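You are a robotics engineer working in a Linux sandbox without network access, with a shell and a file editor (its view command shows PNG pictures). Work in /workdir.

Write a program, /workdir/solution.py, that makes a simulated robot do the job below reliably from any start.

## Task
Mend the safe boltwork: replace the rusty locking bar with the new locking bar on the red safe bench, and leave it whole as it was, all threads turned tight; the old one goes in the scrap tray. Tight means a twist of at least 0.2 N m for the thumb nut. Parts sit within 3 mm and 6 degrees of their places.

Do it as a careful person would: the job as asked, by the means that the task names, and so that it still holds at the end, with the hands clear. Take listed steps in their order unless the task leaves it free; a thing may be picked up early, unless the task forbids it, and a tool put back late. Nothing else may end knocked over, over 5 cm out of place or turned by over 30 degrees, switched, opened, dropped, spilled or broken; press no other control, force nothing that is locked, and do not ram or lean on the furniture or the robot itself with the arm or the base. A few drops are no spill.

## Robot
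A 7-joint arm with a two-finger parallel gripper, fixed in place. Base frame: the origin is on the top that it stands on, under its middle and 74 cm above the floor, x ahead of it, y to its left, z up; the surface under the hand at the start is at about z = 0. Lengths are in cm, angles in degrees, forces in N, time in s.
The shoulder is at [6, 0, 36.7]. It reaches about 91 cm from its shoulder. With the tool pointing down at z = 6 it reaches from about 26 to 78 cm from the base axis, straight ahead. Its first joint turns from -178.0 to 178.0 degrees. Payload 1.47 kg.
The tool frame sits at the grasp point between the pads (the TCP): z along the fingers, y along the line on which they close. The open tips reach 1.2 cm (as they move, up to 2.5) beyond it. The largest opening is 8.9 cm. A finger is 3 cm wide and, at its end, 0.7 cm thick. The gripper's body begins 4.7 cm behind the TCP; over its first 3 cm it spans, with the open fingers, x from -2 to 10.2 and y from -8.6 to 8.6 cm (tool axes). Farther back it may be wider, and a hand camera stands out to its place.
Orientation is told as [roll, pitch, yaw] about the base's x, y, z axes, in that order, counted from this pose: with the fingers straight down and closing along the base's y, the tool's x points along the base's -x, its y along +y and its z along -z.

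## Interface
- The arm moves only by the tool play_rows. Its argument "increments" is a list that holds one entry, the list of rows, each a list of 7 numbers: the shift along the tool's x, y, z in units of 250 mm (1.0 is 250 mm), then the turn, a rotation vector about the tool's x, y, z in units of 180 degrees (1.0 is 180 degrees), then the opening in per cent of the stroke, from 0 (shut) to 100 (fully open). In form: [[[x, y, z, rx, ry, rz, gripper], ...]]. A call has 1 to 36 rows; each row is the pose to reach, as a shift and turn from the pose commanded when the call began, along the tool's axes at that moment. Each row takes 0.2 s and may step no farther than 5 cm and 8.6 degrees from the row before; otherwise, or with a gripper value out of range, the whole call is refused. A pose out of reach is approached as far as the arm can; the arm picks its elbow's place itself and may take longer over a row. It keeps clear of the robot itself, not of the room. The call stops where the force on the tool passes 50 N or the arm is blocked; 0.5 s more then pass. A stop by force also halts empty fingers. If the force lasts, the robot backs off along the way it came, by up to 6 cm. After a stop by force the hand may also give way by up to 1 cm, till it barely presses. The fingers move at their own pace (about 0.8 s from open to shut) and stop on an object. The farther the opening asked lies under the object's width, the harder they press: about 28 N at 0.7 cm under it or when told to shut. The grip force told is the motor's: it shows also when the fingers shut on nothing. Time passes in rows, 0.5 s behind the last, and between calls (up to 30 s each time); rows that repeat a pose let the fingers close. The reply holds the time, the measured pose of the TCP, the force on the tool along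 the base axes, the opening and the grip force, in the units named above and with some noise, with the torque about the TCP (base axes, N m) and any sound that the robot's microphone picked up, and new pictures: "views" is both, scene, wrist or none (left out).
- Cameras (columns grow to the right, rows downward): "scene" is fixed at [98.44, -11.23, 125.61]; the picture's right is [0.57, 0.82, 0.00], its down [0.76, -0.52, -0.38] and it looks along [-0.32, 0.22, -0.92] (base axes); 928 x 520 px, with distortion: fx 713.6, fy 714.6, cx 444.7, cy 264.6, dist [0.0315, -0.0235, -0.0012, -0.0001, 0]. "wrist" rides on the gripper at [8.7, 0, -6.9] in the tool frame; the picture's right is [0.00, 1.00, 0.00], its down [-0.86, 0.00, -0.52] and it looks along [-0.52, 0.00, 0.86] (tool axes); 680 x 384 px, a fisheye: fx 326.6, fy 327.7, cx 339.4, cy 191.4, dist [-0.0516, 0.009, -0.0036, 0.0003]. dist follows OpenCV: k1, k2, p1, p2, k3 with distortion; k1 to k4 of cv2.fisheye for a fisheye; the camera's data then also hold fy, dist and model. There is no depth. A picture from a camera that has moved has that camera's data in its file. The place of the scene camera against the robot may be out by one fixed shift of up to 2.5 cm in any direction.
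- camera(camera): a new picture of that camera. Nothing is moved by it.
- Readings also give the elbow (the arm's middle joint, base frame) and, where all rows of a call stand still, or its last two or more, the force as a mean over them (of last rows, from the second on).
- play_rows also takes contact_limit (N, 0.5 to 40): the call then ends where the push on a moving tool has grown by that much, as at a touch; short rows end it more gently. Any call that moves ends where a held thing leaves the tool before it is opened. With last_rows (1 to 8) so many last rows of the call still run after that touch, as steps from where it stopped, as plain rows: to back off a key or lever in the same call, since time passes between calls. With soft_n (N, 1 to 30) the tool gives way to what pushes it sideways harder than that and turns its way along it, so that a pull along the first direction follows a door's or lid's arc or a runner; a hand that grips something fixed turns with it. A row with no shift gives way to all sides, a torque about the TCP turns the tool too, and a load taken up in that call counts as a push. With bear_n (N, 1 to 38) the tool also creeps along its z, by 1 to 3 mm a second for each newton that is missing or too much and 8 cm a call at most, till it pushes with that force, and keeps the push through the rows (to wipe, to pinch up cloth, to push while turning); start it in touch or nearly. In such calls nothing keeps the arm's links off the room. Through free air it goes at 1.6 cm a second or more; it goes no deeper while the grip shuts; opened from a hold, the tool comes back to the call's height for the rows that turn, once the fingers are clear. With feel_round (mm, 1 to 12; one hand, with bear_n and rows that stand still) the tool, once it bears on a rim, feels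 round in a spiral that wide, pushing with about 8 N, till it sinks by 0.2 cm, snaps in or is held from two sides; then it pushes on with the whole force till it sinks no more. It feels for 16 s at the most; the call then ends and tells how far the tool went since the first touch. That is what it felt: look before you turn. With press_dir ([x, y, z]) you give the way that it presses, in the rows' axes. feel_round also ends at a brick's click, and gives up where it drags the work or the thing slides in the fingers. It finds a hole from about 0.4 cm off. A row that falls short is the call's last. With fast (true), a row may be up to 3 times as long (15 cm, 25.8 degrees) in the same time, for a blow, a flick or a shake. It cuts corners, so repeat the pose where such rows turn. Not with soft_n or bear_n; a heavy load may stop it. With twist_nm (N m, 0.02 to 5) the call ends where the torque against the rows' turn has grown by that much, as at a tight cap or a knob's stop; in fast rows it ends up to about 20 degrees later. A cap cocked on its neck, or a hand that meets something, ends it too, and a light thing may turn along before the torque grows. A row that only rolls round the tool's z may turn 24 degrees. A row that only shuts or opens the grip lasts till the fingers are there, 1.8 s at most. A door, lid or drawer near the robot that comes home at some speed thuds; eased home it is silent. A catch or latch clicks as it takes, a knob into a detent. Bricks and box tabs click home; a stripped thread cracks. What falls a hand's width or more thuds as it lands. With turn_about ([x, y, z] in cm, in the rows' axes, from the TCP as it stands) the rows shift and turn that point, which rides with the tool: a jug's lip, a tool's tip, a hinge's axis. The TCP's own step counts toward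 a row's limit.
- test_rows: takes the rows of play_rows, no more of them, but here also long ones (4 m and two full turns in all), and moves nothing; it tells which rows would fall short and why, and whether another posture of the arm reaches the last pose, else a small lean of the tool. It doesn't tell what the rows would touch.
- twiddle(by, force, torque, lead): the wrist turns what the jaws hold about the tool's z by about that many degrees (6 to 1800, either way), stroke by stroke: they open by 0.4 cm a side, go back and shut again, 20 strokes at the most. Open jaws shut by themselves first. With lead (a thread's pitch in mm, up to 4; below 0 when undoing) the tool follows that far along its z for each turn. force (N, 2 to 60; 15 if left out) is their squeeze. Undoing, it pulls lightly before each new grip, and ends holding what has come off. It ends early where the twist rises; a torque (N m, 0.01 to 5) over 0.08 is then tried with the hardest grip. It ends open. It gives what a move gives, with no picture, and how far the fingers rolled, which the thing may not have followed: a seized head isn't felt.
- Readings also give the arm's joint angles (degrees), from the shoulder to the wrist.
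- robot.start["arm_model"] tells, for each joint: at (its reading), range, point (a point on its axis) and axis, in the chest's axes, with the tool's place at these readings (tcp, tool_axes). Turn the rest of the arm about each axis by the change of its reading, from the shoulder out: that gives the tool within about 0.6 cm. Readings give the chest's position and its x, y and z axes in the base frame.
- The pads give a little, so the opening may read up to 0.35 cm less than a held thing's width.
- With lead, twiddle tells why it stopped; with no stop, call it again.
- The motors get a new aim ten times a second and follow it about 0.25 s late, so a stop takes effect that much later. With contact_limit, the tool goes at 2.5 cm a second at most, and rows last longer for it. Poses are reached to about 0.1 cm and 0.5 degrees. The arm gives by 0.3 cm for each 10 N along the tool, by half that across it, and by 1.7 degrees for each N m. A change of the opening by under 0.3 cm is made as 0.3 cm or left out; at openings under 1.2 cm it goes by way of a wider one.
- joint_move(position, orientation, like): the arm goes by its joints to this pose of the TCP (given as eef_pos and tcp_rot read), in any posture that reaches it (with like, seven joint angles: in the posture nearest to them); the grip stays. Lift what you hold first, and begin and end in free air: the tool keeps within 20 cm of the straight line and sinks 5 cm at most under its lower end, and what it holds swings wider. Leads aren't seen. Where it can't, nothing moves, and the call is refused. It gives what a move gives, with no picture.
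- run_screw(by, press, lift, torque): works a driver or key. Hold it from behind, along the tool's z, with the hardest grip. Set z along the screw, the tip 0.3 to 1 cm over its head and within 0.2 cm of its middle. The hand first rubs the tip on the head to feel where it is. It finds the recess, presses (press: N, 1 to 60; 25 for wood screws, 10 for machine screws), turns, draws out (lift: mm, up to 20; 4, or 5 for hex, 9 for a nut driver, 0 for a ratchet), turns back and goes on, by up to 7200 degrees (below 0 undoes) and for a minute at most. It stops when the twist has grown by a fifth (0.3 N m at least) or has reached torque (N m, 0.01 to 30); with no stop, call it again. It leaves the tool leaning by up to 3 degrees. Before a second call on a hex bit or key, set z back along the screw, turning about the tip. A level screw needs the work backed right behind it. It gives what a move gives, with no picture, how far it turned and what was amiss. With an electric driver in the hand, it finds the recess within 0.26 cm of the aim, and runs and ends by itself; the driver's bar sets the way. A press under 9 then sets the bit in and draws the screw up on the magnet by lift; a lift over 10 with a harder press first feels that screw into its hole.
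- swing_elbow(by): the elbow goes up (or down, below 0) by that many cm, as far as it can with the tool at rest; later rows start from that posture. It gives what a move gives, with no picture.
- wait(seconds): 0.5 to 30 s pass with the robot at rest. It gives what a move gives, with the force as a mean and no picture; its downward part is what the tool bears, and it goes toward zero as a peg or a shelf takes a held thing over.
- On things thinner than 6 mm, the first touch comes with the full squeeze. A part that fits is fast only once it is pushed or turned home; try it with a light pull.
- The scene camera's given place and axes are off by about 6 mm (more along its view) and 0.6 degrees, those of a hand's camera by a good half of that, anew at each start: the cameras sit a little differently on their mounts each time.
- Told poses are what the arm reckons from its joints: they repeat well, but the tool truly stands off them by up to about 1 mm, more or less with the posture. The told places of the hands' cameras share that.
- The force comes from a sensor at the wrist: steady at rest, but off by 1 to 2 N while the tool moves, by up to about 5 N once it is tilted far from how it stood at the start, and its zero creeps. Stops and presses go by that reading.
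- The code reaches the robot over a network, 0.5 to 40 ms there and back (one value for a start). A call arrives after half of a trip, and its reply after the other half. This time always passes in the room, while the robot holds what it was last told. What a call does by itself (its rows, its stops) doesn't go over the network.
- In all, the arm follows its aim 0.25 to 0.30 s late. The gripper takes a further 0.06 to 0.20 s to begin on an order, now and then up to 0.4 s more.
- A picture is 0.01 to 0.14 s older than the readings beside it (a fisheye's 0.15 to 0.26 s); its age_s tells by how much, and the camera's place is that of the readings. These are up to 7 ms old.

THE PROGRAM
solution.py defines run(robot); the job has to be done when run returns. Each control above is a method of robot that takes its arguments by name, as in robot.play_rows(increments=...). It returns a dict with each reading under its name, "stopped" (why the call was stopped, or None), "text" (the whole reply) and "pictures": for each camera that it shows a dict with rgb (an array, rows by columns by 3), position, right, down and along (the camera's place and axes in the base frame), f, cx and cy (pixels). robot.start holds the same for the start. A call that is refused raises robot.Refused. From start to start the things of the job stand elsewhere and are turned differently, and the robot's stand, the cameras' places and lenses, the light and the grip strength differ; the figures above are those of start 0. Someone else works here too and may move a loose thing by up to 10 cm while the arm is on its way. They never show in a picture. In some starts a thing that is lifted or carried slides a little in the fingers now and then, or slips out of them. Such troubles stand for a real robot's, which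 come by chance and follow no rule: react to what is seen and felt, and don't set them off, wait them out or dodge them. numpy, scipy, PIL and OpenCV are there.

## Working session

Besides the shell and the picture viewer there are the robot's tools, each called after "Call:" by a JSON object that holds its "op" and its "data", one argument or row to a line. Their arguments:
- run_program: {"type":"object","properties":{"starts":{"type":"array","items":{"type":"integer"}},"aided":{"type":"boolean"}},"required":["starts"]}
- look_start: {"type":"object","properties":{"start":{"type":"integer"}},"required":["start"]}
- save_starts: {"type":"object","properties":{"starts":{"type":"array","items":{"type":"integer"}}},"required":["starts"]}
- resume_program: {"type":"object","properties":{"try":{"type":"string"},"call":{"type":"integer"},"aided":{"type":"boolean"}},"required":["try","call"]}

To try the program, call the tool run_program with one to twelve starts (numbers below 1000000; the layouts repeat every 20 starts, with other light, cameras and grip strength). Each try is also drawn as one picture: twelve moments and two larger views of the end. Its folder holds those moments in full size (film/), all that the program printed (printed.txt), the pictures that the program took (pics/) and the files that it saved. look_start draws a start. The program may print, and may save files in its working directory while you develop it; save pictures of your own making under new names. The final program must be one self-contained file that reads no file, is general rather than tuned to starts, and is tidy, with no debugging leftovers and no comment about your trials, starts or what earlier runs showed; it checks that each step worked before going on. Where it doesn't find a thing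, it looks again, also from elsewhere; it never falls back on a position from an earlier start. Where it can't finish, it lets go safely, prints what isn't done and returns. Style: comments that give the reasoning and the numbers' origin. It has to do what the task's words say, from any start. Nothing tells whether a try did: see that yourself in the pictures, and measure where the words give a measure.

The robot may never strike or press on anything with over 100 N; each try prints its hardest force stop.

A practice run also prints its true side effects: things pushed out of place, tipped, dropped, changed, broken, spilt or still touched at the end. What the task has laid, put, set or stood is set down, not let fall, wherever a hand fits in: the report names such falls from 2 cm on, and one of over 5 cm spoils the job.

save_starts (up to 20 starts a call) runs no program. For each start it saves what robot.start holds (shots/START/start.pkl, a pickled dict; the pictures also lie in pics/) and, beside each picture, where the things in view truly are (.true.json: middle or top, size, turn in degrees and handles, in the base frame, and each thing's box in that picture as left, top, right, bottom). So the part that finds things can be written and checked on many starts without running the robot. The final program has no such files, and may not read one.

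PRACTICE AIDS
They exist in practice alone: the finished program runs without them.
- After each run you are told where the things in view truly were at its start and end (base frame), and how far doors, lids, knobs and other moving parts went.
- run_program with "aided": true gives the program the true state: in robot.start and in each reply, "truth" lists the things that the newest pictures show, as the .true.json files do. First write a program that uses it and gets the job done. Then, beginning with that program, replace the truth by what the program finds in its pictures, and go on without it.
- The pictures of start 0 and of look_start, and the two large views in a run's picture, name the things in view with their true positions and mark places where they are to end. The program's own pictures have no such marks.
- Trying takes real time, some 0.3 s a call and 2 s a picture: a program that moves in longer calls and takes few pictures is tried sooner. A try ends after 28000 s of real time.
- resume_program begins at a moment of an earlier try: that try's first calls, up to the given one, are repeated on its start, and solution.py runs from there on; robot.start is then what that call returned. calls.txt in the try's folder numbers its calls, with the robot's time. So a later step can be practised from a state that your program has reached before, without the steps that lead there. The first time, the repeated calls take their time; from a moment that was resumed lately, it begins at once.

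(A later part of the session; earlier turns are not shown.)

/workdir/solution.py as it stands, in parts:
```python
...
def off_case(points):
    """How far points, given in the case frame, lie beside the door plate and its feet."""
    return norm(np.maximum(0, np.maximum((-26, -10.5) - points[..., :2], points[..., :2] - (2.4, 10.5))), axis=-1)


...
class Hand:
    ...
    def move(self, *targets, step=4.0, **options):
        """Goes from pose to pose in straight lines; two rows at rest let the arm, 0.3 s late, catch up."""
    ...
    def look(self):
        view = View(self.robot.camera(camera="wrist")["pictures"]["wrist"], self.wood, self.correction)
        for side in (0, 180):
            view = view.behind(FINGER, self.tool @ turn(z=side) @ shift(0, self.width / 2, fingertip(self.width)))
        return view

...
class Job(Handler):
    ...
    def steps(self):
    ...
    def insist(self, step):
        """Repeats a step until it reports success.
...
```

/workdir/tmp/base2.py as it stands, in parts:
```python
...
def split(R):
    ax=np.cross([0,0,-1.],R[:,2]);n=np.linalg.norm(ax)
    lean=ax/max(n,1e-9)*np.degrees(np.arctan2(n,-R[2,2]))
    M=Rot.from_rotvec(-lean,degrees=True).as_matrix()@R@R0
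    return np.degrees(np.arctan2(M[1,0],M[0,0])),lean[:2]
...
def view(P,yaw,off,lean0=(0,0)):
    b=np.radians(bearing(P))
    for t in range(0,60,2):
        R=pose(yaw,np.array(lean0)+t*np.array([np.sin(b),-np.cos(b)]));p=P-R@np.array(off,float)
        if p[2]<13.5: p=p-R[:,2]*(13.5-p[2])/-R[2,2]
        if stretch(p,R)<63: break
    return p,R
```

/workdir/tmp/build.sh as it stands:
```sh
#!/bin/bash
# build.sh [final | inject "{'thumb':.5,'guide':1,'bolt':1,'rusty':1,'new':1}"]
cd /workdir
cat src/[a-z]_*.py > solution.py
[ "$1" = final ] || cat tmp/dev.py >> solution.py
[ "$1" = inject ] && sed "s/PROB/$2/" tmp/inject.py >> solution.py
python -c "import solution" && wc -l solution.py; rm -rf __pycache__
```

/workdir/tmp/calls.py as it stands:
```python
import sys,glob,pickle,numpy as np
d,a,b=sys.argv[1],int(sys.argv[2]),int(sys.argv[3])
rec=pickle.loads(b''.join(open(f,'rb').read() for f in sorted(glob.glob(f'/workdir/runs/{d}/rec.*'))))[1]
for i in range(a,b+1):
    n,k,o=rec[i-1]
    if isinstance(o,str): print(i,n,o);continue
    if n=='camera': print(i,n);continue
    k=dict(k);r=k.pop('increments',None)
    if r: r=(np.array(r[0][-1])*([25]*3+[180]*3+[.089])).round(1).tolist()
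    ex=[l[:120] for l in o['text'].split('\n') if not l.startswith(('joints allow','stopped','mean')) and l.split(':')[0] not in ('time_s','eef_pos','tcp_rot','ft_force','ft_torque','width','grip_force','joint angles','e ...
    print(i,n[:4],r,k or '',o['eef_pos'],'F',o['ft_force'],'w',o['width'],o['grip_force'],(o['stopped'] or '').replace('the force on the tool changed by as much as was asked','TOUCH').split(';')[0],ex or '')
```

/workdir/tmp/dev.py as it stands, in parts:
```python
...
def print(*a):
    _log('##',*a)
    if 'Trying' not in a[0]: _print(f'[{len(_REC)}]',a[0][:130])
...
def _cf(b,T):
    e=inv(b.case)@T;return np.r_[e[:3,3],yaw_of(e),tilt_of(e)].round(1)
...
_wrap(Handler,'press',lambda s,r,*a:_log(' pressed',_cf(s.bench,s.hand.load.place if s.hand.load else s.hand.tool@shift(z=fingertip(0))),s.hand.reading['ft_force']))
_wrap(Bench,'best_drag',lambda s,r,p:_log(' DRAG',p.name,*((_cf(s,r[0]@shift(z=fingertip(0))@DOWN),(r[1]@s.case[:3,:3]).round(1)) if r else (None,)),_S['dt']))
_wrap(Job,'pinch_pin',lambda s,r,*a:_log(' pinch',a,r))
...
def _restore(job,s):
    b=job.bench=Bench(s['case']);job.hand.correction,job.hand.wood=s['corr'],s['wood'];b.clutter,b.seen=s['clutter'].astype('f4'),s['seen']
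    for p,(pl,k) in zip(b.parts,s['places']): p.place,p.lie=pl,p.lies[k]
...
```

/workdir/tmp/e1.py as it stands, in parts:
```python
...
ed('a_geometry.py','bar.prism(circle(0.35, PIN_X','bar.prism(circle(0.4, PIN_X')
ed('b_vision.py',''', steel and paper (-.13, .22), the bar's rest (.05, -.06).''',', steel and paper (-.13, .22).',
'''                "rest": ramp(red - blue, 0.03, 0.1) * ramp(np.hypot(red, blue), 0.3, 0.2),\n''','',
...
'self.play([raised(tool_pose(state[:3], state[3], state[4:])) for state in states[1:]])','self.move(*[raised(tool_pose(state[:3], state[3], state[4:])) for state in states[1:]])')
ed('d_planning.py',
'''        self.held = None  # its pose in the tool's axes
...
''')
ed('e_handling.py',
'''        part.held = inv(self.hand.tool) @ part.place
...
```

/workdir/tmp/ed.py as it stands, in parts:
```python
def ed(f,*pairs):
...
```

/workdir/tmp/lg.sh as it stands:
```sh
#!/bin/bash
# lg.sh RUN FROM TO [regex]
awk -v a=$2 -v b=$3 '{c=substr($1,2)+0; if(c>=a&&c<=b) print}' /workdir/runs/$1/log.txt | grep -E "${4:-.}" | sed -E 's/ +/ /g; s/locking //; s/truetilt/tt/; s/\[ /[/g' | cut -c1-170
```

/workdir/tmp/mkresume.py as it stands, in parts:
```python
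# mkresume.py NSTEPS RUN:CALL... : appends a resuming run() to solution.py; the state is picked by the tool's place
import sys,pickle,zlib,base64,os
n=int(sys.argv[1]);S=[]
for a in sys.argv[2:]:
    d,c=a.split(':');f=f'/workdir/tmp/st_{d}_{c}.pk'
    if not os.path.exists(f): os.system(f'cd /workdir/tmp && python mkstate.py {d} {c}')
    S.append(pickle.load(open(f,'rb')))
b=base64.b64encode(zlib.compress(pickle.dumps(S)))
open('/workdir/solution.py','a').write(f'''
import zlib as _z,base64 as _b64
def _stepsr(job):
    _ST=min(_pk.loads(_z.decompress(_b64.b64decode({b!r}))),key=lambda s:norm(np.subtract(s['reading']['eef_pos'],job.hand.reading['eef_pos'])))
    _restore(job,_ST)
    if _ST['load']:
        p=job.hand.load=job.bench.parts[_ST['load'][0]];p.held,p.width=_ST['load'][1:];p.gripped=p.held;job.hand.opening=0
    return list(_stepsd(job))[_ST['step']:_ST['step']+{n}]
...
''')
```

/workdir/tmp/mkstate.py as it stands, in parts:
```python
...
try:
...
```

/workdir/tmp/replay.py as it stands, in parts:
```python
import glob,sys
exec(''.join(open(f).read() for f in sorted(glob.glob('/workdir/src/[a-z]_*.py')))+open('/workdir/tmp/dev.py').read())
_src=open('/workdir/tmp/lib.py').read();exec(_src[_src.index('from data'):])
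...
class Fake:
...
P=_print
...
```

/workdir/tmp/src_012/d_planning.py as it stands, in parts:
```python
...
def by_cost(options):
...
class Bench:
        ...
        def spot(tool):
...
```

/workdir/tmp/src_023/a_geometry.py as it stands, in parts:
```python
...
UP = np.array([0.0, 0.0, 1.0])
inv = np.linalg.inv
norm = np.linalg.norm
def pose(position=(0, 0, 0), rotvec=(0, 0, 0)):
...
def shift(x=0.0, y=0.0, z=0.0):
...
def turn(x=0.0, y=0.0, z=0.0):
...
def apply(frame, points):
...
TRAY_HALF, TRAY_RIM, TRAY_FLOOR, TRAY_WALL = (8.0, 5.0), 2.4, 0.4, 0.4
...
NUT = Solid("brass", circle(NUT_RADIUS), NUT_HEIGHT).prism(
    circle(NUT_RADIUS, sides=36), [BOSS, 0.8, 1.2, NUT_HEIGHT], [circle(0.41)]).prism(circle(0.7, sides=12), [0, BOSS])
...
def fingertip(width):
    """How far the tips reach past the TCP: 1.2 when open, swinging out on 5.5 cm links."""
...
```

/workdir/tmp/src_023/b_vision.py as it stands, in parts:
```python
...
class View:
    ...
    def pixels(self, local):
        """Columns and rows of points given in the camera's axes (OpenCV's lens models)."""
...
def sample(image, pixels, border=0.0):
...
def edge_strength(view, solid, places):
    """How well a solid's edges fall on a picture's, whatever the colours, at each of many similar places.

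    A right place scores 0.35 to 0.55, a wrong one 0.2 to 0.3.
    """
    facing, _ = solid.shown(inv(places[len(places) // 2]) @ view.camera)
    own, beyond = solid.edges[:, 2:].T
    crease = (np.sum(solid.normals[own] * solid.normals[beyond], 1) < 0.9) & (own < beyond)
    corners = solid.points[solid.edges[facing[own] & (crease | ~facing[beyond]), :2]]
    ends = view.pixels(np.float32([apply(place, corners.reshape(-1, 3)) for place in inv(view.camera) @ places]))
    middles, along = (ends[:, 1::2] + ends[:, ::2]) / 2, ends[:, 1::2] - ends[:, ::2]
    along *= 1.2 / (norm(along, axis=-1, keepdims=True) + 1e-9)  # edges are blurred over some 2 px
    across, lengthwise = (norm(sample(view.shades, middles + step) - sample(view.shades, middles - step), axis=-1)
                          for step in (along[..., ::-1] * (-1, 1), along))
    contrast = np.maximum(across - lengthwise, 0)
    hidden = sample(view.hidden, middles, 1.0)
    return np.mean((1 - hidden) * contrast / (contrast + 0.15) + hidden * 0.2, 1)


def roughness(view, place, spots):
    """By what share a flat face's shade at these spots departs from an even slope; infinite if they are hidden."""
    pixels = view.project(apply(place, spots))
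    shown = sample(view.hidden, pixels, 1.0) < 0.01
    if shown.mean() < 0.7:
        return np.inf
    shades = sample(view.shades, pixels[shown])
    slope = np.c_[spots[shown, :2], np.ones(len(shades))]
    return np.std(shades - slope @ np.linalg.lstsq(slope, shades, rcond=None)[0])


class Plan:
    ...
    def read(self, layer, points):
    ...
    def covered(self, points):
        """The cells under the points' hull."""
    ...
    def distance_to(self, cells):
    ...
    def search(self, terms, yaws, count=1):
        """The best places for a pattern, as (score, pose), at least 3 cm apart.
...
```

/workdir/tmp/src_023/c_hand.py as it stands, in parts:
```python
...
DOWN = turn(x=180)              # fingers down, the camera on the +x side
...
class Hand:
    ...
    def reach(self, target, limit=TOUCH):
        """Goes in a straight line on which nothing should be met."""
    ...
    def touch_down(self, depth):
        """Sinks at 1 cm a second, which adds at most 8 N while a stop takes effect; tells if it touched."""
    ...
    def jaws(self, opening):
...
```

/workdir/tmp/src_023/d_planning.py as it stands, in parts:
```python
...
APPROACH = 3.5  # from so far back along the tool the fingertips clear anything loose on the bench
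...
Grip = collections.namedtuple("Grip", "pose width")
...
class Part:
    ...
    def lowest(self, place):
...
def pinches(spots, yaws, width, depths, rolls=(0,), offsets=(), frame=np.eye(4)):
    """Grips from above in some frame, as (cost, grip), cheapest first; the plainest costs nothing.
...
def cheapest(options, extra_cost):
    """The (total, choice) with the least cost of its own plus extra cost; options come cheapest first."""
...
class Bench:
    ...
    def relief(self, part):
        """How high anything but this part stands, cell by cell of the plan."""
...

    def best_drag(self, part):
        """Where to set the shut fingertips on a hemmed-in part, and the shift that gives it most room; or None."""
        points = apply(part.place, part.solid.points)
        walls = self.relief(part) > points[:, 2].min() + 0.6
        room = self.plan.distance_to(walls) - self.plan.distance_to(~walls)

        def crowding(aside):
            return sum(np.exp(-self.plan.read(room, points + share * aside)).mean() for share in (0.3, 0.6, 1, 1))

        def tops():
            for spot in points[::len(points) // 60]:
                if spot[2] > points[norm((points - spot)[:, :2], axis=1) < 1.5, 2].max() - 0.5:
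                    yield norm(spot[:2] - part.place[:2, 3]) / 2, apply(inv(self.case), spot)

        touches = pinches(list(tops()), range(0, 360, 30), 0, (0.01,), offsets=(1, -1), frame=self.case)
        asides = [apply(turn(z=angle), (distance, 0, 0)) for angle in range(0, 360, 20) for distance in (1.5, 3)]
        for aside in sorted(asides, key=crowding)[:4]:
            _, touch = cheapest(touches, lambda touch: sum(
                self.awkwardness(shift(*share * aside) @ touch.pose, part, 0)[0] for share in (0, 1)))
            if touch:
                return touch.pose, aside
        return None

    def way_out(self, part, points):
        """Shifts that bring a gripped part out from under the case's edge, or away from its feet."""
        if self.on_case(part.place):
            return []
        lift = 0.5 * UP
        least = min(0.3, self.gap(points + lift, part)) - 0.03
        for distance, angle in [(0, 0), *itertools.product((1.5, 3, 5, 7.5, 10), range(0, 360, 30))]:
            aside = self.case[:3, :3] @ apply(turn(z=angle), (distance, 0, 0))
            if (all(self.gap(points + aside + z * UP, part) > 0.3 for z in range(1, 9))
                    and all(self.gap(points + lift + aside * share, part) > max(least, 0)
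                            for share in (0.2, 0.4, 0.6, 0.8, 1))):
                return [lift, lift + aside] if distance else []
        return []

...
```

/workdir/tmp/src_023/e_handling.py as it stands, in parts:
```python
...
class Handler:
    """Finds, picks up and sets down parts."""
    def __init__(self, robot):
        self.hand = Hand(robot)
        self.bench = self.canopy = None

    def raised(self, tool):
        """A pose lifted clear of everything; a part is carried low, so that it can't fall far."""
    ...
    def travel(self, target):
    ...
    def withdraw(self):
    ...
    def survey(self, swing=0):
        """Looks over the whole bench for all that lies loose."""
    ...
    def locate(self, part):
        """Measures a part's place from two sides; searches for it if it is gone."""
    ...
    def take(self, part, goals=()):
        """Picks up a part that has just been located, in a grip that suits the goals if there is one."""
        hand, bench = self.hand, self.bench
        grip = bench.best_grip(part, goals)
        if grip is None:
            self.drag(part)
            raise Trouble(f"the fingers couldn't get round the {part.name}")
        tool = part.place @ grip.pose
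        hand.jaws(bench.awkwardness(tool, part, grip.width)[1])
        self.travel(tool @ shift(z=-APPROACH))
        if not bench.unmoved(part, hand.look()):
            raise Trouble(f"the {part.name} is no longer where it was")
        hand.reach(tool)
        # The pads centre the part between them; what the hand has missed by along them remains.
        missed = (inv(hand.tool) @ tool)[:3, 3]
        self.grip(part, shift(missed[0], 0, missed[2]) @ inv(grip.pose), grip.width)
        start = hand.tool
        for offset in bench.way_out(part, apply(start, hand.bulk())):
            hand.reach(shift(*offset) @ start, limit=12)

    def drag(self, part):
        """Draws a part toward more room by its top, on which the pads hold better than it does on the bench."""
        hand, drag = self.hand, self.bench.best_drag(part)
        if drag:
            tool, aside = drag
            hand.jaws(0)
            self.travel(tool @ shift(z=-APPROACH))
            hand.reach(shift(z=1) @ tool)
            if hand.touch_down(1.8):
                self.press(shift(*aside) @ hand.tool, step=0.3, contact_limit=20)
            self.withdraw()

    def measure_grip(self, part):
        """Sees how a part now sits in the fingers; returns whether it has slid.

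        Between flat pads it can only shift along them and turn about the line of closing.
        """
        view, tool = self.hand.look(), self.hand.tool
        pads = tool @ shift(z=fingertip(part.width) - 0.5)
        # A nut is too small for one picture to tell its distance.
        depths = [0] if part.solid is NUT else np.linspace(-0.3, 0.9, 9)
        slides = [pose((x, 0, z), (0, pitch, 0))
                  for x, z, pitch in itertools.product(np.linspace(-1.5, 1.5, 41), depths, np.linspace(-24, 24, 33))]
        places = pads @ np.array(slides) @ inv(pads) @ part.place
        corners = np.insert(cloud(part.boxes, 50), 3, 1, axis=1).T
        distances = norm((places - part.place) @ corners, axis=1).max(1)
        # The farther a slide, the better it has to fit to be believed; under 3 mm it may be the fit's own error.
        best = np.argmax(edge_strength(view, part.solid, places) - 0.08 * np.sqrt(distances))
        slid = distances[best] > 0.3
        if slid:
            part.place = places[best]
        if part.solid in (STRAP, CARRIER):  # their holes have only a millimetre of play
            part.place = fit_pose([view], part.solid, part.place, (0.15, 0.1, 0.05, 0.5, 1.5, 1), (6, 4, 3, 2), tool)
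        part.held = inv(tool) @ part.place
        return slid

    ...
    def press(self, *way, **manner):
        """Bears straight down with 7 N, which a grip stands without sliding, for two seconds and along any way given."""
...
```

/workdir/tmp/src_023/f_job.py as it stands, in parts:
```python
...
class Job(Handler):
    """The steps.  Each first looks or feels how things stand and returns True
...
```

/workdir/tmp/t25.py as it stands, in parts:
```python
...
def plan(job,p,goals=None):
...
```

View /workdir/tmp/m.png

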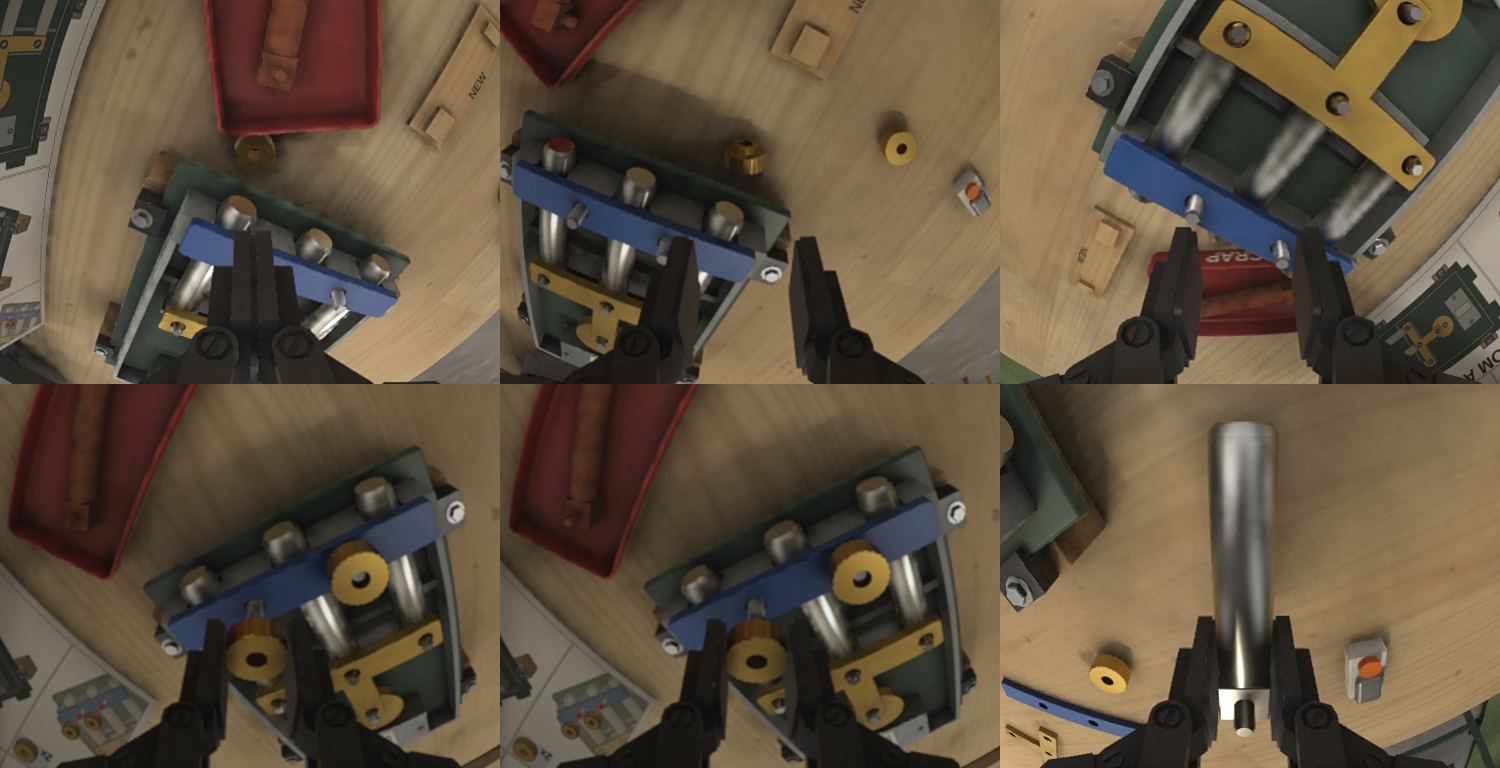

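```bash
cd /workdir && python - <<'EOF'
import glob,re,numpy as np
n=0
for f in sorted(glob.glob('runs/0*/log.txt')):
    prev=None
    for l in open(f):
        m=re.search(r'held (.*?) (SLID)? ?\[(.*?)\] turn (\S+) err \[(.*?)\] yaw (\S+) truetilt (\d+)',l)
        if not m or int(f[5:8])<12: continue
        s=np.array(m[3].split(),float);e=np.array(m[5].split(),float)
        if m[1].strip()=='thumb nut' and int(m[7])<4:
            n+=1
            if (m[2] or np.linalg.norm(e)>.22) and prev!=m[3]: print(f[5:16],re.sub(' +',' ',l.strip())[:110])
        elif 'bar' in m[1] and int(m[7])<12 and np.linalg.norm(e)>.45 and m[2]: print(f[5:16],re.sub(' +',' ',l.strip())[:110])
        prev=m[3]
print(n)
EOF
tmp/lg.sh 023_start72 236 300 | grep -v survey | cut -c1-150
```

```text
012_start45 [44 281] held thumb nut [ 0. -0. -0.] turn -0.0 err [-0.09 0.14 0.23] yaw 67 truetilt 1
012_start46 [77 475] held thumb nut [-0. 0. -0.] turn -0.0 err [-0.09 -0.06 0.27] yaw 157 truetilt 0
012_start57 [46 232] held thumb nut [0. 0. 0.] turn -0.0 err [0.11 0. 0.24] yaw -22 truetilt 0
012_start57 [78 486] held thumb nut [-0. 0. 0.] turn -0.0 err [0.09 0.01 0.24] yaw 136 truetilt 0
013_start23 [45 254] held thumb nut SLID [ 0.29 -0. -0. ] turn 4.5 err [ 0. -0.15 0.22] yaw 158 truetilt 0
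013_start31 [45 260] held thumb nut [ 0. 0. -0.] turn 0.0 err [-0.09 -0.03 0.31] yaw 158 truetilt 0
014_start43 [45 241] held thumb nut [ 0. 0. -0.] turn -0.0 err [0.06 0.05 0.51] yaw -23 truetilt 0
014_start43 [71 481] held thumb nut SLID [ 0.71 0. -0.01] turn 7.5 err [-0.01 -0.58 0.84] yaw -23 truetilt 0
015_start40 [51 274] held thumb nut [ 0. -0. -0.] turn -0.0 err [ 0.03 -0.01 -0.25] yaw -22 truetilt 0
017_start60 [397 1127] held thumb nut SLID [-0.32 -0. -0. ] turn -1.5 err [-0.06 0. 0.01] yaw -23 truetilt 0
017_start63 [87 499] held thumb nut [ 0. -0. 0.] turn -0.0 err [0. 0.04 0.23] yaw 157 truetilt 0
018_start59 [107 595] held thumb nut [0. 0. 0.] turn -0.0 err [-0.1 -0.03 -0.21] yaw -159 truetilt 0
022_start65 [64 1172] held thumb nut [ 0. -0. 0.] turn 0.0 err [-0.21 0.03 0.12] yaw -113 truetilt 0
023_start72 [88 545] held thumb nut [0. 0. 0.] turn 0.0 err [-0.05 -0.21 -0.09] yaw 36 truetilt 0
023_start72 [265 890] held new locking bar SLID [1.48 0. 0.6 ] turn 3.0 err [ 1.29 -0.72 -0.68] yaw -0 truetilt 5
023_start77 [85 529] held thumb nut [ 0. -0. 0.] turn 0.0 err [ 0.04 -0.26 0.3 ] yaw -158 truetilt 0
023_start82 [497 1471] held thumb nut SLID [ 0.35 -0. 0. ] turn -1.5 err [ 0.26 -0.22 0.41] yaw -23 truetilt 0
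023_start82 [501 1475] held thumb nut [0.35 0. 0. ] turn -1.5 err [ 0.21 -0.16 0.44] yaw -23 truetilt 1
023_start82 [551 1580] held thumb nut SLID [ 0.3 0. -0. ] turn 0.0 err [ 0.23 -0.2 0.3 ] yaw -23 truetilt 0
148
[236 830] see scrap tray True 1.44(1.42)/0 [12.8 10.5 0. 68.4 0. ] err [0.11 0.05 0. ] yaw 0 tt 0 0.1
[240 837] see rusty bar True 1.24(1.24)/1 1.14(1.14)/2 0.87(1.15)/0 [12.9 10.5 1.4 53.2 90. ] err [-0.04 -0.09 0. ] yaw 0 tt 90 0.3
[244 845] see new bar True 1.15(1.13)/0 0.79(1.09)/2 0.77(1.07)/1 [20.3 -14.4 1. -14.2 0. ] err [-0.04 -0.05 -0.05] yaw -0 tt 0 0.7
[244 845] grip new bar 2.0 [-1.5 0. 2.1] lean 30 [0.02 3.4 ] 0.1
[248 854] check new bar 1.08 0.05
[253 867] INJECT new bar [-4.4 -0. 13.7] 0.0
[253 867] ## Trying again: the new bar has left the fingers.
[265 890] held new bar SLID [1.48 0. 0.6 ] turn 3.0 err [1.29 -0.72 -0.68] yaw -0 tt 5
[270 897] held new bar [1.48 -0. 0.6 ] turn 3.0 err [1.35 -0.73 -0.6 ] yaw 0 tt 7
[273 905] lower new bar -0.79 [4.5 -16.5 1. 63.4 0. ]
[280 922] see new bar False 0.92(0.90)/0 0.51(0.74)/2 0.50(0.73)/1 0.2
[287 936] seek new bar True 1.18(1.16)/0 0.76(1.06)/2 0.76(1.06)/1 [5.1 -15.3 1. 62.5 0. ] err [0.02 0. -0.05] yaw -1 tt 0 3.4
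[287 936] grip new bar 2.0 [-0.3 0. 1.7] lean 0 [0.29 3.4 ] 0.1
[292 953] check new bar 1.27 0.07
[300 969] held new bar [0. 0. -0.] turn -0.0 err [-0.05 -0.05 -0.02] yaw -0 tt 0
```

```bash
cd /workdir && cat > /tmp/e.py <<'EOF'
import sys; sys.path.insert(0,'/workdir/tmp')
from ed import ed
ed('b_vision.py',
("    ends = view.pixels(np.float32([apply(place, corners.reshape","def roughness"),
'''
    def strengths(batch):
        ends = view.pixels(np.float32([apply(place, corners.reshape(-1, 3)) for place in inv(view.camera) @ batch]))
        middles, along = (ends[:, 1::2] + ends[:, ::2]) / 2, ends[:, 1::2] - ends[:, ::2]
        along *= 1.2 / (norm(along, axis=-1, keepdims=True) + 1e-9)  # edges are blurred over some 2 px
        across, lengthwise = (norm(sample(view.shades, middles + step) - sample(view.shades, middles - step), axis=-1)
                              for step in (along[..., ::-1] * (-1, 1), along))
        contrast = np.maximum(across - lengthwise, 0)
        hidden = sample(view.hidden, middles, 1.0)
        return np.mean((1 - hidden) * contrast / (contrast + 0.15) + hidden * 0.2, 1)

    return np.concatenate([strengths(places[i:i + 500]) for i in range(0, len(places), 500)])  # sparing memory


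''')
ed('e_handling.py',
("        # A nut is too small for one picture to tell its distance.","        places = pads @"),
'''        sideways, depths = np.linspace(-1.5, 1.5, 41), np.linspace(-0.3, 0.9, 9)
        shifts = itertools.product(sideways, depths)
        if part.solid is NUT:  # so small that sliding toward the camera looks like sliding down, the likelier way
            shifts = [(min(x, 0), max(x, 0)) for x in sideways]
        slides = [pose((x, 0, z), (0, pitch, 0)) for x, z in shifts for pitch in np.linspace(-24, 24, 33)]
''',
("    def drag(self, part):","    def measure_grip"),
'''    def drag(self, part):
        """Draws a part toward more room; tells whether there was a way to.

        The shut fingertips press on its top, where they hold better than it does
        on the bench.  A nut would roll from under them, so it is pinched anyhow.
        """
        hand, drag = self.hand, self.bench.best_drag(part)
        if drag is None:
            return False
        tool, opening, aside = drag
        hand.jaws(opening if part.solid is NUT else 0)
        self.travel(tool @ shift(z=-APPROACH))
        if part.solid is NUT:
            hand.reach(tool)
            hand.jaws(0)
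            hand.reach(shift(*aside + 0.2 * UP) @ tool, limit=12)
            hand.jaws(opening)
        else:
            hand.reach(shift(z=1) @ tool)
            if hand.touch_down(1.8):
                self.press(shift(*aside) @ hand.tool, step=0.3, contact_limit=20)
        part.place = shift(*aside) @ part.place
        self.withdraw()
        return True

    def make_room(self, part):
        """Frees a hemmed-in part.  Failing that, the tray may give way, once only, as it has to stay within 5 cm."""
        tray = self.bench.tray
        beside_rim = np.max(np.abs(apply(inv(tray.place) @ part.place, part.points)[:, :2]) - TRAY_HALF, 1)
        if not self.drag(part) and not self.tray_moved and beside_rim.min() < 2 and beside_rim.mean() > 0:
            self.locate(tray)
            self.tray_moved = self.drag(tray)

''',
"""            self.drag(part)
            raise""","""            self.make_room(part)
            raise""",
"""        self.bench = self.canopy = None
""","""        self.bench = self.canopy = None
        self.tray_moved = False
""")
ed('d_planning.py',
("    def best_drag(self, part):","    def way_out"),
'''    def holds_for_dragging(self, part):
        """Grips in the base frame, as (cost, grip), that needn't lift: the shut fingertips
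        on a part's top, or the pads, if only by their edges, round a nut in any lie."""
        points = apply(inv(self.case) @ part.place, part.solid.points)
        middle = points[:, :2].mean(0)
        if part.solid is not NUT:
            tops = [(norm(spot[:2] - middle) / 2, spot) for spot in points[::len(points) // 60]
                    if spot[2] > points[norm((points - spot)[:, :2], axis=1) < 1.5, 2].max() - 0.5]
            return pinches(tops, range(0, 360, 30), 0, (0.01,), offsets=(1, -1), frame=self.case)
        foot, holds = self.case @ shift(*middle, points[:, 2].min() + 0.2), []
        for yaw, pitch, offset in itertools.product(range(0, 360, 15), range(-24, 25, 6), np.linspace(-2, 2, 17)):
            tips = foot @ turn(z=yaw) @ pose((offset, 0, 1.5 * np.sin(np.radians(abs(pitch)))), (0, pitch, 0))
            holds.append((abs(pitch) / 15 + offset ** 2, Grip(tips @ DOWN @ shift(z=-fingertip(2.6)), 2.6)))
        return by_cost(holds)

    def best_drag(self, part):
        """The tool pose and opening to drag a hemmed-in part with, and the shift that gives it most room; or None."""
        points = apply(part.place, part.points)
        walls = self.relief(part) > part.lowest(part.place) + 0.6
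        if part is self.tray:  # what lies in it goes along
            walls &= ~self.plan.covered(points)
        room = self.plan.distance_to(walls) - self.plan.distance_to(~walls)

        def crowding(aside):
            return sum(np.exp(-self.plan.read(room, points + share * aside)).mean() for share in (0.3, 0.6, 1, 1))

        def awkwardness(hold, aside=(0, 0, 0)):
            return self.awkwardness(shift(*aside) @ hold.pose, part, hold.width)

        holds = (option for option in self.holds_for_dragging(part) if awkwardness(option[1])[0] < np.inf)
        holds = list(itertools.islice(holds, 40))
        asides = [apply(turn(z=angle), (distance, 0, 0)) for angle in range(0, 360, 20) for distance in (1.5, 3)]
        for aside in sorted(asides, key=crowding)[:8]:
            hold = cheapest(holds, lambda hold: awkwardness(hold)[0] + awkwardness(hold, aside)[0])[1]
            if hold:
                return hold.pose, min(awkwardness(hold)[1], awkwardness(hold, aside)[1]), aside
        return None

''')
ed('/workdir/tmp/dev.py',"(r[1]@s.case[:3,:3]).round(1))","r[1],(r[2]@s.case[:3,:3]).round(1))")
EOF
python /tmp/e.py; cd tmp; cat mkhand.py; ls *.pk; (python mkstate.py 023_start75 366 & python mkstate.py 023_start77 362 & wait;  python mkstate.py 023_start81 362 & python mkstate.py 023_start82 489; wait)
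cat > t28.py <<'EOF'
from replay import *
_S['echo']=True
def load(d,c):
    s=pickle.load(open(f'/workdir/tmp/st_{d}_{c}.pk','rb'))
    class R: start=s['reading']
    job=Job(R);_restore(job,s);return job
if __name__=='__main__':
  for d,c,n in [('018_start70',424,1),('018_start71',520,1),('018_start59',213,4),('023_start75',366,0),('023_start77',362,0),('023_start81',362,0)]:
    job=load(d,c);b=job.bench;p=b.parts[n];P(d,_cf(b,p.place),_cf(b,b.tray.place));b.best_drag(p) or b.best_drag(b.tray)
EOF
python t28.py
```

```text
# collects the in-hand views of recorded runs: (run, call, part name, view, tool, pose at grip, truth pose)
from replay import *
import sys
D=[]
orig=Handler.measure_grip
_hold=Handler.hold
def hold(s,p): _hold(s,p);p.first=p.held.copy()
Handler.hold=hold
_look=Hand.look
def look(s):
    v=_look(s);s.lastview=v;return v
Hand.look=look
def mg(s,p):
    r=orig(s,p);v=s.hand.lastview;pic=dict(v.picture);pic['rgb']=np.uint8(pic['rgb'])
    D.append(dict(run=cur,call=len(_REC),name=p.name,pic=pic,wood=v.wood,corr=s.hand.correction,hidden=v.hidden,tool=s.hand.tool,first=p.first,truth=_S.get('truth'),width=s.hand.width));return r
Handler.measure_grip=mg
for cur in sys.argv[1:]: replay(cur)
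pickle.dump(D,open('hand.pk','wb'));P(len(D))
cal.pk
cal0.pk
st_018_start59_213.pk
st_018_start65_349.pk
st_018_start70_424.pk
st_018_start71_520.pk
023_start77 362 step 9 362
023_start75 366 step 9 366
023_start82 489 step 10 489
023_start81 362 step 9 362
018_start70 [  9.3   3.7   1.1 -37.   47. ] [12.  9. -0. 63.  0.]
[0 0]  DRAG thumb nut None 2.7
[0 0]  DRAG scrap tray [ 8.5 13.1  2.4 30.   0. ] 0.7 [ 3.  -0.2  0. ] 0.4
018_start71 [  2.9   2.9   1.6 135.  180. ] [  9.9   8.4  -0.  138.5   0. ]
[0 0]  DRAG thumb nut None 3.1
[0 0]  DRAG scrap tray [13.9 11.5  2.4 -0.   0. ] 1.4 [2.5 1.7 0. ] 0.3
018_start59 [  5.9   1.9   1.  -22.1   0. ] [ 15.8   4.6   0.  155.6   0. ]
[0 0]  DRAG rusty locking bar [  5.5   1.8   2.  -30.    0. ] 1.4 [ 2.3 -1.9  0. ] 0.6
023_start75 [  3.4   4.5   0.7 119.4  47. ] [12.7  7.8  0.  29.3  0. ]
[0 0]  DRAG thumb nut None 2.9
[0 0]  DRAG scrap tray [12.1 13.2  2.4  0.   0. ] 1.4 [2.6 1.5 0. ] 0.3
023_start77 [   4.1   -5.1    1.3 -157.1   90. ] [ 12.3   9.   -0.  152.6   0. ]
[0 0]  DRAG thumb nut [ 4.  -5.5  0.4 -0.   6. ] 4.0 [3.  0.3 0. ] 2.0
023_start81 [  1.8   1.5   0.  -90.    0. ] [ 10.7   7.5   0.  127.6   0. ]
[0 0]  DRAG thumb nut [3.8 1.5 0.4 0.  6. ] 4.0 [ 1.9 -2.3  0. ] 3.2
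```

```bash
cd /workdir && cat > /tmp/e.py <<'EOF'
import sys; sys.path.insert(0,'/workdir/tmp')
from ed import ed
ed('e_handling.py',
("    def drag(self, part):","    def measure_grip"),
'''    def drag(self, part):
        """Draws a part toward more room; tells whether there was a way to."""
        hand, drag = self.hand, self.bench.best_drag(part)
        if drag is None:
            return False
        (tool, width), opening, aside = drag
        hand.jaws(opening if width else 0)
        self.travel(tool @ shift(z=-APPROACH))
        if width:
            hand.reach(tool)
            hand.jaws(0)
            hand.move(shift(*aside + 0.2 * UP) @ tool, step=0.5, contact_limit=12)
            hand.jaws(opening)
        else:
            hand.reach(shift(z=1) @ tool)
            if hand.touch_down(1.8):  # the fingertips hold better on the part than it does on the bench
                self.press(shift(*aside) @ hand.tool, step=0.3, contact_limit=20)
        part.place = shift(*aside) @ part.place
        self.withdraw()
        return True

    def make_room(self, part):
        """Frees a hemmed-in part.  Failing that, the tray may give way, once only, as it has to stay within 5 cm."""
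        tray = self.bench.tray
        if self.drag(part) or self.tray_moved:
            return
        self.locate(tray)
        beside_rim = np.max(np.abs(apply(inv(tray.place) @ part.place, part.points)[:, :2]) - TRAY_HALF, 1)
        if beside_rim.min() < 3 and beside_rim.mean() > 0:
            self.tray_moved = True
            self.drag(tray)
            self.survey()

''')
ed('d_planning.py',
("    def holds_for_dragging(self, part):","        for yaw, pitch, offset in"),
'''    def holds_for_dragging(self, part):
        """Grips in the base frame, as (cost, grip), that needn't lift: the shut fingertips
        on a part's top, or the pads, if only by their edges, round a nut in any lie."""
        points = apply(inv(self.case) @ part.place, part.solid.points)
        middle = points[:, :2].mean(0)
        tops = [(norm(spot[:2] - middle) / 2, spot) for spot in points[::len(points) // 60]
                if spot[2] > points[norm((points - spot)[:, :2], axis=1) < 1.5, 2].max() - 0.5]
        holds = pinches(tops, range(0, 360, 30), 0, (0.01,), offsets=(1, -1), frame=self.case)
        if part.solid is not NUT:
            return holds
        # Unless it lies on its broad head, a nut may squirt away when pressed, and then mustn't get under the case.
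        holds = [(cost + 10, hold) for cost, hold in holds if part.lie is part.lies[-1] or off_case(middle) > 4]
        foot = self.case @ shift(*middle, points[:, 2].min() + 0.2)
''',
"return hold.pose, min(","return hold, min(",
"The tool pose and opening to drag","The hold and opening to drag")
ed('/workdir/tmp/dev.py',"_cf(s,r[0]@shift(z=fingertip(0))@DOWN),","_cf(s,r[0].pose@shift(z=fingertip(0))@DOWN),r[0].width,")
EOF
python /tmp/e.py; cd tmp; python t28.py | grep DRAG; cat > t30.py <<'EOF'
# in-hand measurement of nuts: new measure_grip against truth, on the views of recorded runs (each replayed with its own program)
import replay as R,sys,numpy as np,copy
np.set_printoptions(precision=2,suppress=True)
for d in sys.argv[1:]:
    G={};exec(open(f'/workdir/runs/{d}/solution.py').read(),G)
    job=G['Job'](G['_Robot'](R.Fake(d,1e9)));old=G['Handler'].measure_grip;look=G['Hand'].look
    def lk(s): s.lastview=look(s);return s.lastview
    G['Hand'].look=lk
    def mg(s,p):
        q=copy.copy(p);r=old(s,p)
        if p.name=='thumb nut':
            class H: tool=s.hand.tool;look=lambda: s.hand.lastview
            class J: hand=H
            q.solid=R.NUT;r2=R.Handler.measure_grip(J,q)
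            if r or r2: print(d,len(G['_REC']),'old',G['_err'](p).split(' yaw')[0],'new',r2,(q.held-p.gripped)[:3,3],G['_err'](q),flush=True)
        return r
    G['Handler'].measure_grip=mg
    try:
        for n,s in job.steps(): job.insist(s)
    except (R.End,G['Trouble']): pass
EOF
(python t30.py 023_start82 023_start79 023_start83 > o1 & python t30.py 023_start77 023_start73 023_start72 > o2; wait); cat o1 o2 | sed -E 's/ +/ /g'
```

```text
[0 0]  DRAG thumb nut [  9.4   3.1   3.  -90.    0. ] 0 1.4 [2.9 0.8 0. ] 3.5
[0 0]  DRAG thumb nut [ 4.5  1.8  1.2 -0.   0. ] 0 0.7 [ 2.7 -1.3  0. ] 5.9
[0 0]  DRAG rusty locking bar [  5.5   1.8   2.  -30.    0. ] 0 1.4 [ 2.3 -1.9  0. ] 0.6
[0 0]  DRAG thumb nut None 2.9
[0 0]  DRAG scrap tray [12.1 13.2  2.4  0.   0. ] 0 1.4 [2.6 1.5 0. ] 0.3
[0 0]  DRAG thumb nut [ 4.  -5.5  0.4 -0.   6. ] 2.6 4.0 [3.  0.3 0. ] 2.1
[0 0]  DRAG thumb nut [3.8 1.5 0.4 0.  6. ] 2.6 4.0 [ 1.9 -2.3  0. ] 3.3
023_start82 497 old err [ 0.26 -0.22 0.41] new True [-0.08 0. 0.3 ] err [-0.06 -0.04 0.11] yaw -23 truetilt 0
023_start82 551 old err [ 0.23 -0.2 0.3 ] new False [ 0. 0. -0.] err [-0.03 -0.06 0.3 ] yaw -23 truetilt 0
023_start79 444 old err [0.13 0.19 0.4 ] new True [-0.58 0. 0.06] err [0.13 0.19 0.4 ] yaw 156 truetilt 23
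023_start79 494 old err [-0.34 -0.19 0.16] new True [ 0.04 -0. 0.57] err [ 0.3 0.26 -0.03] yaw 96 truetilt 104
023_start79 522 old err [-0.07 0.03 0.35] new True [-0.27 -0. -0.07] err [-0.07 0.03 0.35] yaw -110 truetilt 31
023_start83 480 old err [-0.22 0.11 0.27] new True [-0.48 0. 0.18] err [-0.22 0.11 0.27] yaw 112 truetilt 15
023_start73 494 old err [-0.05 0.01 0.28] new True [-0.17 0. -0.05] err [-0.05 0.01 0.28] yaw 111 truetilt 26
023_start73 648 old err [-0.03 0.06 0.2 ] new True [-0.3 0. 0.01] err [-0.03 0.06 0.2 ] yaw 69 truetilt 26
023_start72 532 old err [0. 0. 0.25] new True [-0.18 -0. 0.05] err [0. 0. 0.25] yaw 72 truetilt 38
```

```bash
cd /workdir; tmp/build.sh && python tmp/mkresume.py 1 023_start75:366 023_start77:362 023_start81:362
```

```text
1947 solution.py
```

Call:
{"op": "resume_program", "data": {
  "try": "023_start81",
  "call": 362,
  "aided": true
}}

```text
start 81: the program ran to its end; ended at 1624 s after 231 calls; force stops 0; side effects: none; picture: runs/024_start81/film.png
truly, at the start (base frame, cm): locking bar middle [35.0, 53.2, 6.9], turned 90.0 degrees; locking bar middle [41.3, 67.4, 1.7], turned 48.0 degrees; locking bar middle [25.0, 53.2, 6.9], turned 90.0 degrees; bolt carrier middle [30.0, 46.3, 7.6], turned 90.0 degrees; guide strap middle [30.0, 56.4, 7.6], turned 90.0 degrees; thumb nut middle [32.5, 56.4, 8.8], turned 90.0 degrees; thumb nut middle [27.5, 56.4, 8.8], turned 90.0 degrees; rusty locking bar middle [30.0, 53.2, 6.9], turned 90.0 degrees; scrap tray top [22.6, 67.1, 0.4], turned 38.0 degrees; leaflet middle [-0.1, 45.8, 13.3], turned 93.0 degrees
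truly, at the end (base frame, cm): locking bar middle [35.0, 53.2, 6.9], turned 90.0 degrees; locking bar middle [30.0, 53.2, 6.9], turned 90.0 degrees; locking bar middle [25.0, 53.2, 6.9], turned 90.0 degrees; bolt carrier middle [30.1, 46.3, 7.6], turned 90.0 degrees; guide strap middle [30.1, 56.4, 7.6], turned 90.0 degrees; thumb nut middle [28.9, 57.8, 0.8], turned 81.0 degrees; thumb nut middle [55.1, 55.6, 0.8], turned 142.0 degrees; rusty locking bar middle [21.9, 67.6, 1.4], turned 52.0 degrees; scrap tray top [22.6, 67.1, 0.4], turned 38.0 degrees; scrap tray middle [22.6, 67.1, 1.2], turned 38.0 degrees; leaflet middle [-0.1, 45.8, 13.3], turned 93.0 degrees; motor block middle [55.0, 65.0, 1.1], turned 76.0 degrees
[230] Stopped because the fingers couldn't get round the thumb nut. Not done: tightening thumb nut 1.
```

Call:
{"op": "resume_program", "data": {
  "try": "023_start75",
  "call": 366,
  "aided": true
}}

```text
start 75: the program ran to its end; ended at 1535 s after 165 calls; force stops 0; side effects: none; picture: runs/025_start75/film.png
truly, at the start (base frame, cm): locking bar middle [30.0, 53.2, 6.9], turned 90.0 degrees; locking bar middle [32.9, 64.9, 1.7], turned 24.0 degrees; locking bar middle [20.0, 53.2, 6.9], turned 90.0 degrees; bolt carrier middle [25.0, 46.3, 7.6], turned 90.0 degrees; guide strap middle [25.0, 56.4, 7.6], turned 90.0 degrees; thumb nut middle [27.5, 56.4, 8.8], turned 90.0 degrees; thumb nut middle [22.5, 56.4, 8.8], turned 90.0 degrees; rusty locking bar middle [25.0, 53.2, 6.9], turned 90.0 degrees; scrap tray top [17.2, 69.0, 0.4], turned 119.0 degrees
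truly, at the end (base frame, cm): 
[164] The boltwork is mended.
```

```bash
cd /workdir; tmp/lg.sh 025_start75 0 70 'see|seek|DRAG|pressed|##|grip|survey scrap' | cut -c1-140; echo; tmp/lg.sh 024_start81 0 75 'seek|DRAG|pressed|##' | cut -c1-140;  python tmp/calls.py 024_start81 13 24 | cut -c1-170
```

```text
[4 1072] see thumb nut True 1.22(1.22)/1 1.02(1.02)/3 0.98(0.98)/2 0.73(1.01)/0 [3.5 4.6 0.7 124.3 47. ] 0.5
[4 1072] DRAG thumb nut None 2.6
[8 1081] see scrap tray True 1.46(1.44)/0 [12.5 7.9 0. 29.2 0. ] 0.1
[8 1081] DRAG scrap tray [8.3 11.2 2.4 0. 0. ] 0 1.4 [3. 0.5 0. ] 0.3
[16 1100] pressed [11.3 11.7 2.4 -0.1 179.7] [0.5, -3.3, 5.4]
[26 1117] survey scrap tray True 1.41(1.39)/0 [14.7 8.1 0. 26.5 0. ] 0.1
[26 1117] ## Trying again: the fingers couldn't get round the thumb nut.
[31 1132] see thumb nut True 1.13(1.13)/1 1.11(1.11)/3 0.92(0.92)/2 0.81(1.09)/0 [3.4 4.6 0.7 122.3 47. ] 0.5
[31 1132] DRAG thumb nut [3.6 5.2 0.6 -0. 12. ] 2.6 4.0 [1. -2.8 0. ] 3.4
[40 1156] ## Trying again: the fingers couldn't get round the thumb nut.
[49 1171] survey scrap tray True 1.40(1.38)/0 [14.7 8.1 0. 26.4 0. ] 0.1
[53 1180] see thumb nut True 1.30(1.30)/1 1.08(1.08)/3 0.98(0.98)/2 0.80(1.08)/0 [4.4 1.6 0.7 122.3 47. ] 0.5
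[53 1180] DRAG thumb nut [4.1 2.2 0.4 0. 6. ] 2.6 4.0 [1.9 -2.3 0. ] 1.4
[61 1200] ## Trying again: the fingers couldn't get round the thumb nut.
[70 1214] survey scrap tray True 1.42(1.40)/0 [14.7 8.1 0. 26.4 0. ] 0.1

[13 1112] seek thumb nut True 0.95(0.93)/0 0.93(0.93)/3 0.82(0.82)/2 0.82(0.82)/1 [1.7 1.5 0. -90.2 0. ] err [0. 0.05 0. ] yaw -83 tt 0 4.7
[13 1112] DRAG thumb nut [3.7 1.5 0.4 0. 6. ] 2.6 4.0 [1.9 -2.3 0. ] 3.4
[23 1143] ## Trying again: the fingers couldn't get round the thumb nut.
[36 1169] seek thumb nut True 0.91(0.89)/0 0.89(0.89)/3 0.79(0.79)/2 0.79(0.79)/1 [1.4 1.1 0. -89.6 0. ] err [0.05 0.03 0. ] yaw -81 tt 0 4.
[48 1197] seek thumb nut True 0.94(0.92)/0 0.93(0.93)/3 0.81(0.81)/2 0.77(0.77)/1 [1.3 1.1 0. -90. 0. ] err [0. -0.05 0. ] yaw -81 tt 0 4.5
[48 1197] DRAG thumb nut None 3.2
[52 1212] ## Trying again: the fingers couldn't get round the thumb nut.
[73 1254] seek thumb nut True 0.98(0.96)/0 0.96(0.96)/3 0.83(0.83)/2 0.81(0.81)/1 [1.4 1.1 0. -89.9 0. ] err [-0. -0.01 0. ] yaw -81 tt 0 4.
[73 1254] DRAG thumb nut None 3.2
13 camera
14 play [-0.0, 0.0, 0.0, -0.0, 0.0, -0.0, 4.0]  [30.59, 55.05, 14.0] F [0.1, 0.1, 1.1] w 3.96 0.1  
15 play [-5.4, -1.3, -0.2, -6.8, -1.2, -132.8, 4.0]  [28.67, 60.25, 14.15] F [0.0, 0.0, 0.9] w 3.96 0.0  
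16 play [0.5, -0.3, -0.0, 0.1, -0.4, -13.2, 4.0]  [28.55, 60.82, 14.18] F [-0.4, -0.1, 0.8] w 3.96 0.0  
17 play [0.8, -0.0, 7.8, -0.1, 0.0, 0.0, 4.0] {'contact_limit': 4.0} [28.49, 60.76, 6.25] F [0.0, 0.0, 0.8] w 3.96 0.0  
18 play [0.0, 0.0, -0.1, -0.1, -0.1, -0.1, 4.0] {'contact_limit': 4.0} [28.48, 60.77, 6.34] F [0.1, 0.0, 1.0] w 3.96 0.1  
19 play [0.0, 0.0, 3.5, -0.1, -0.0, -0.1, 4.0] {'contact_limit': 4.0} [28.51, 60.37, 2.81] F [0.0, 0.1, 0.8] w 3.96 0.1  
20 play [0.0, 0.0, 0.0, -0.0, 0.0, -0.0, 0.0]  [28.32, 60.77, 3.03] F [-1.1, 6.7, 1.0] w 0.0 17.8  
21 play [1.6, 2.5, -0.1, 0.0, -0.6, 0.1, 0.0] {'contact_limit': 12} [30.01, 61.24, 2.8] F [0.1, -0.1, 0.4] w 0.0 19.4 stopped in row 4: the held thing left the tool 
22 play [0.0, 0.0, 0.0, 0.0, -0.0, 0.0, 4.0]  [30.02, 61.26, 2.81] F [-0.1, -0.1, 0.8] w 4.0 0.0  
23 play [0.0, -0.0, -3.5, -0.0, 0.0, -0.0, 4.0] {'contact_limit': 10} [29.95, 61.65, 6.26] F [0.3, -0.2, 0.8] w 4.0 0.0  
24 play [-0.9, 0.0, -7.8, -0.0, 0.0, -0.0, 4.0] {'contact_limit': 20} [29.95, 61.6, 14.13] F [0.1, -0.1, 0.9] w 4.0 0.1  
```

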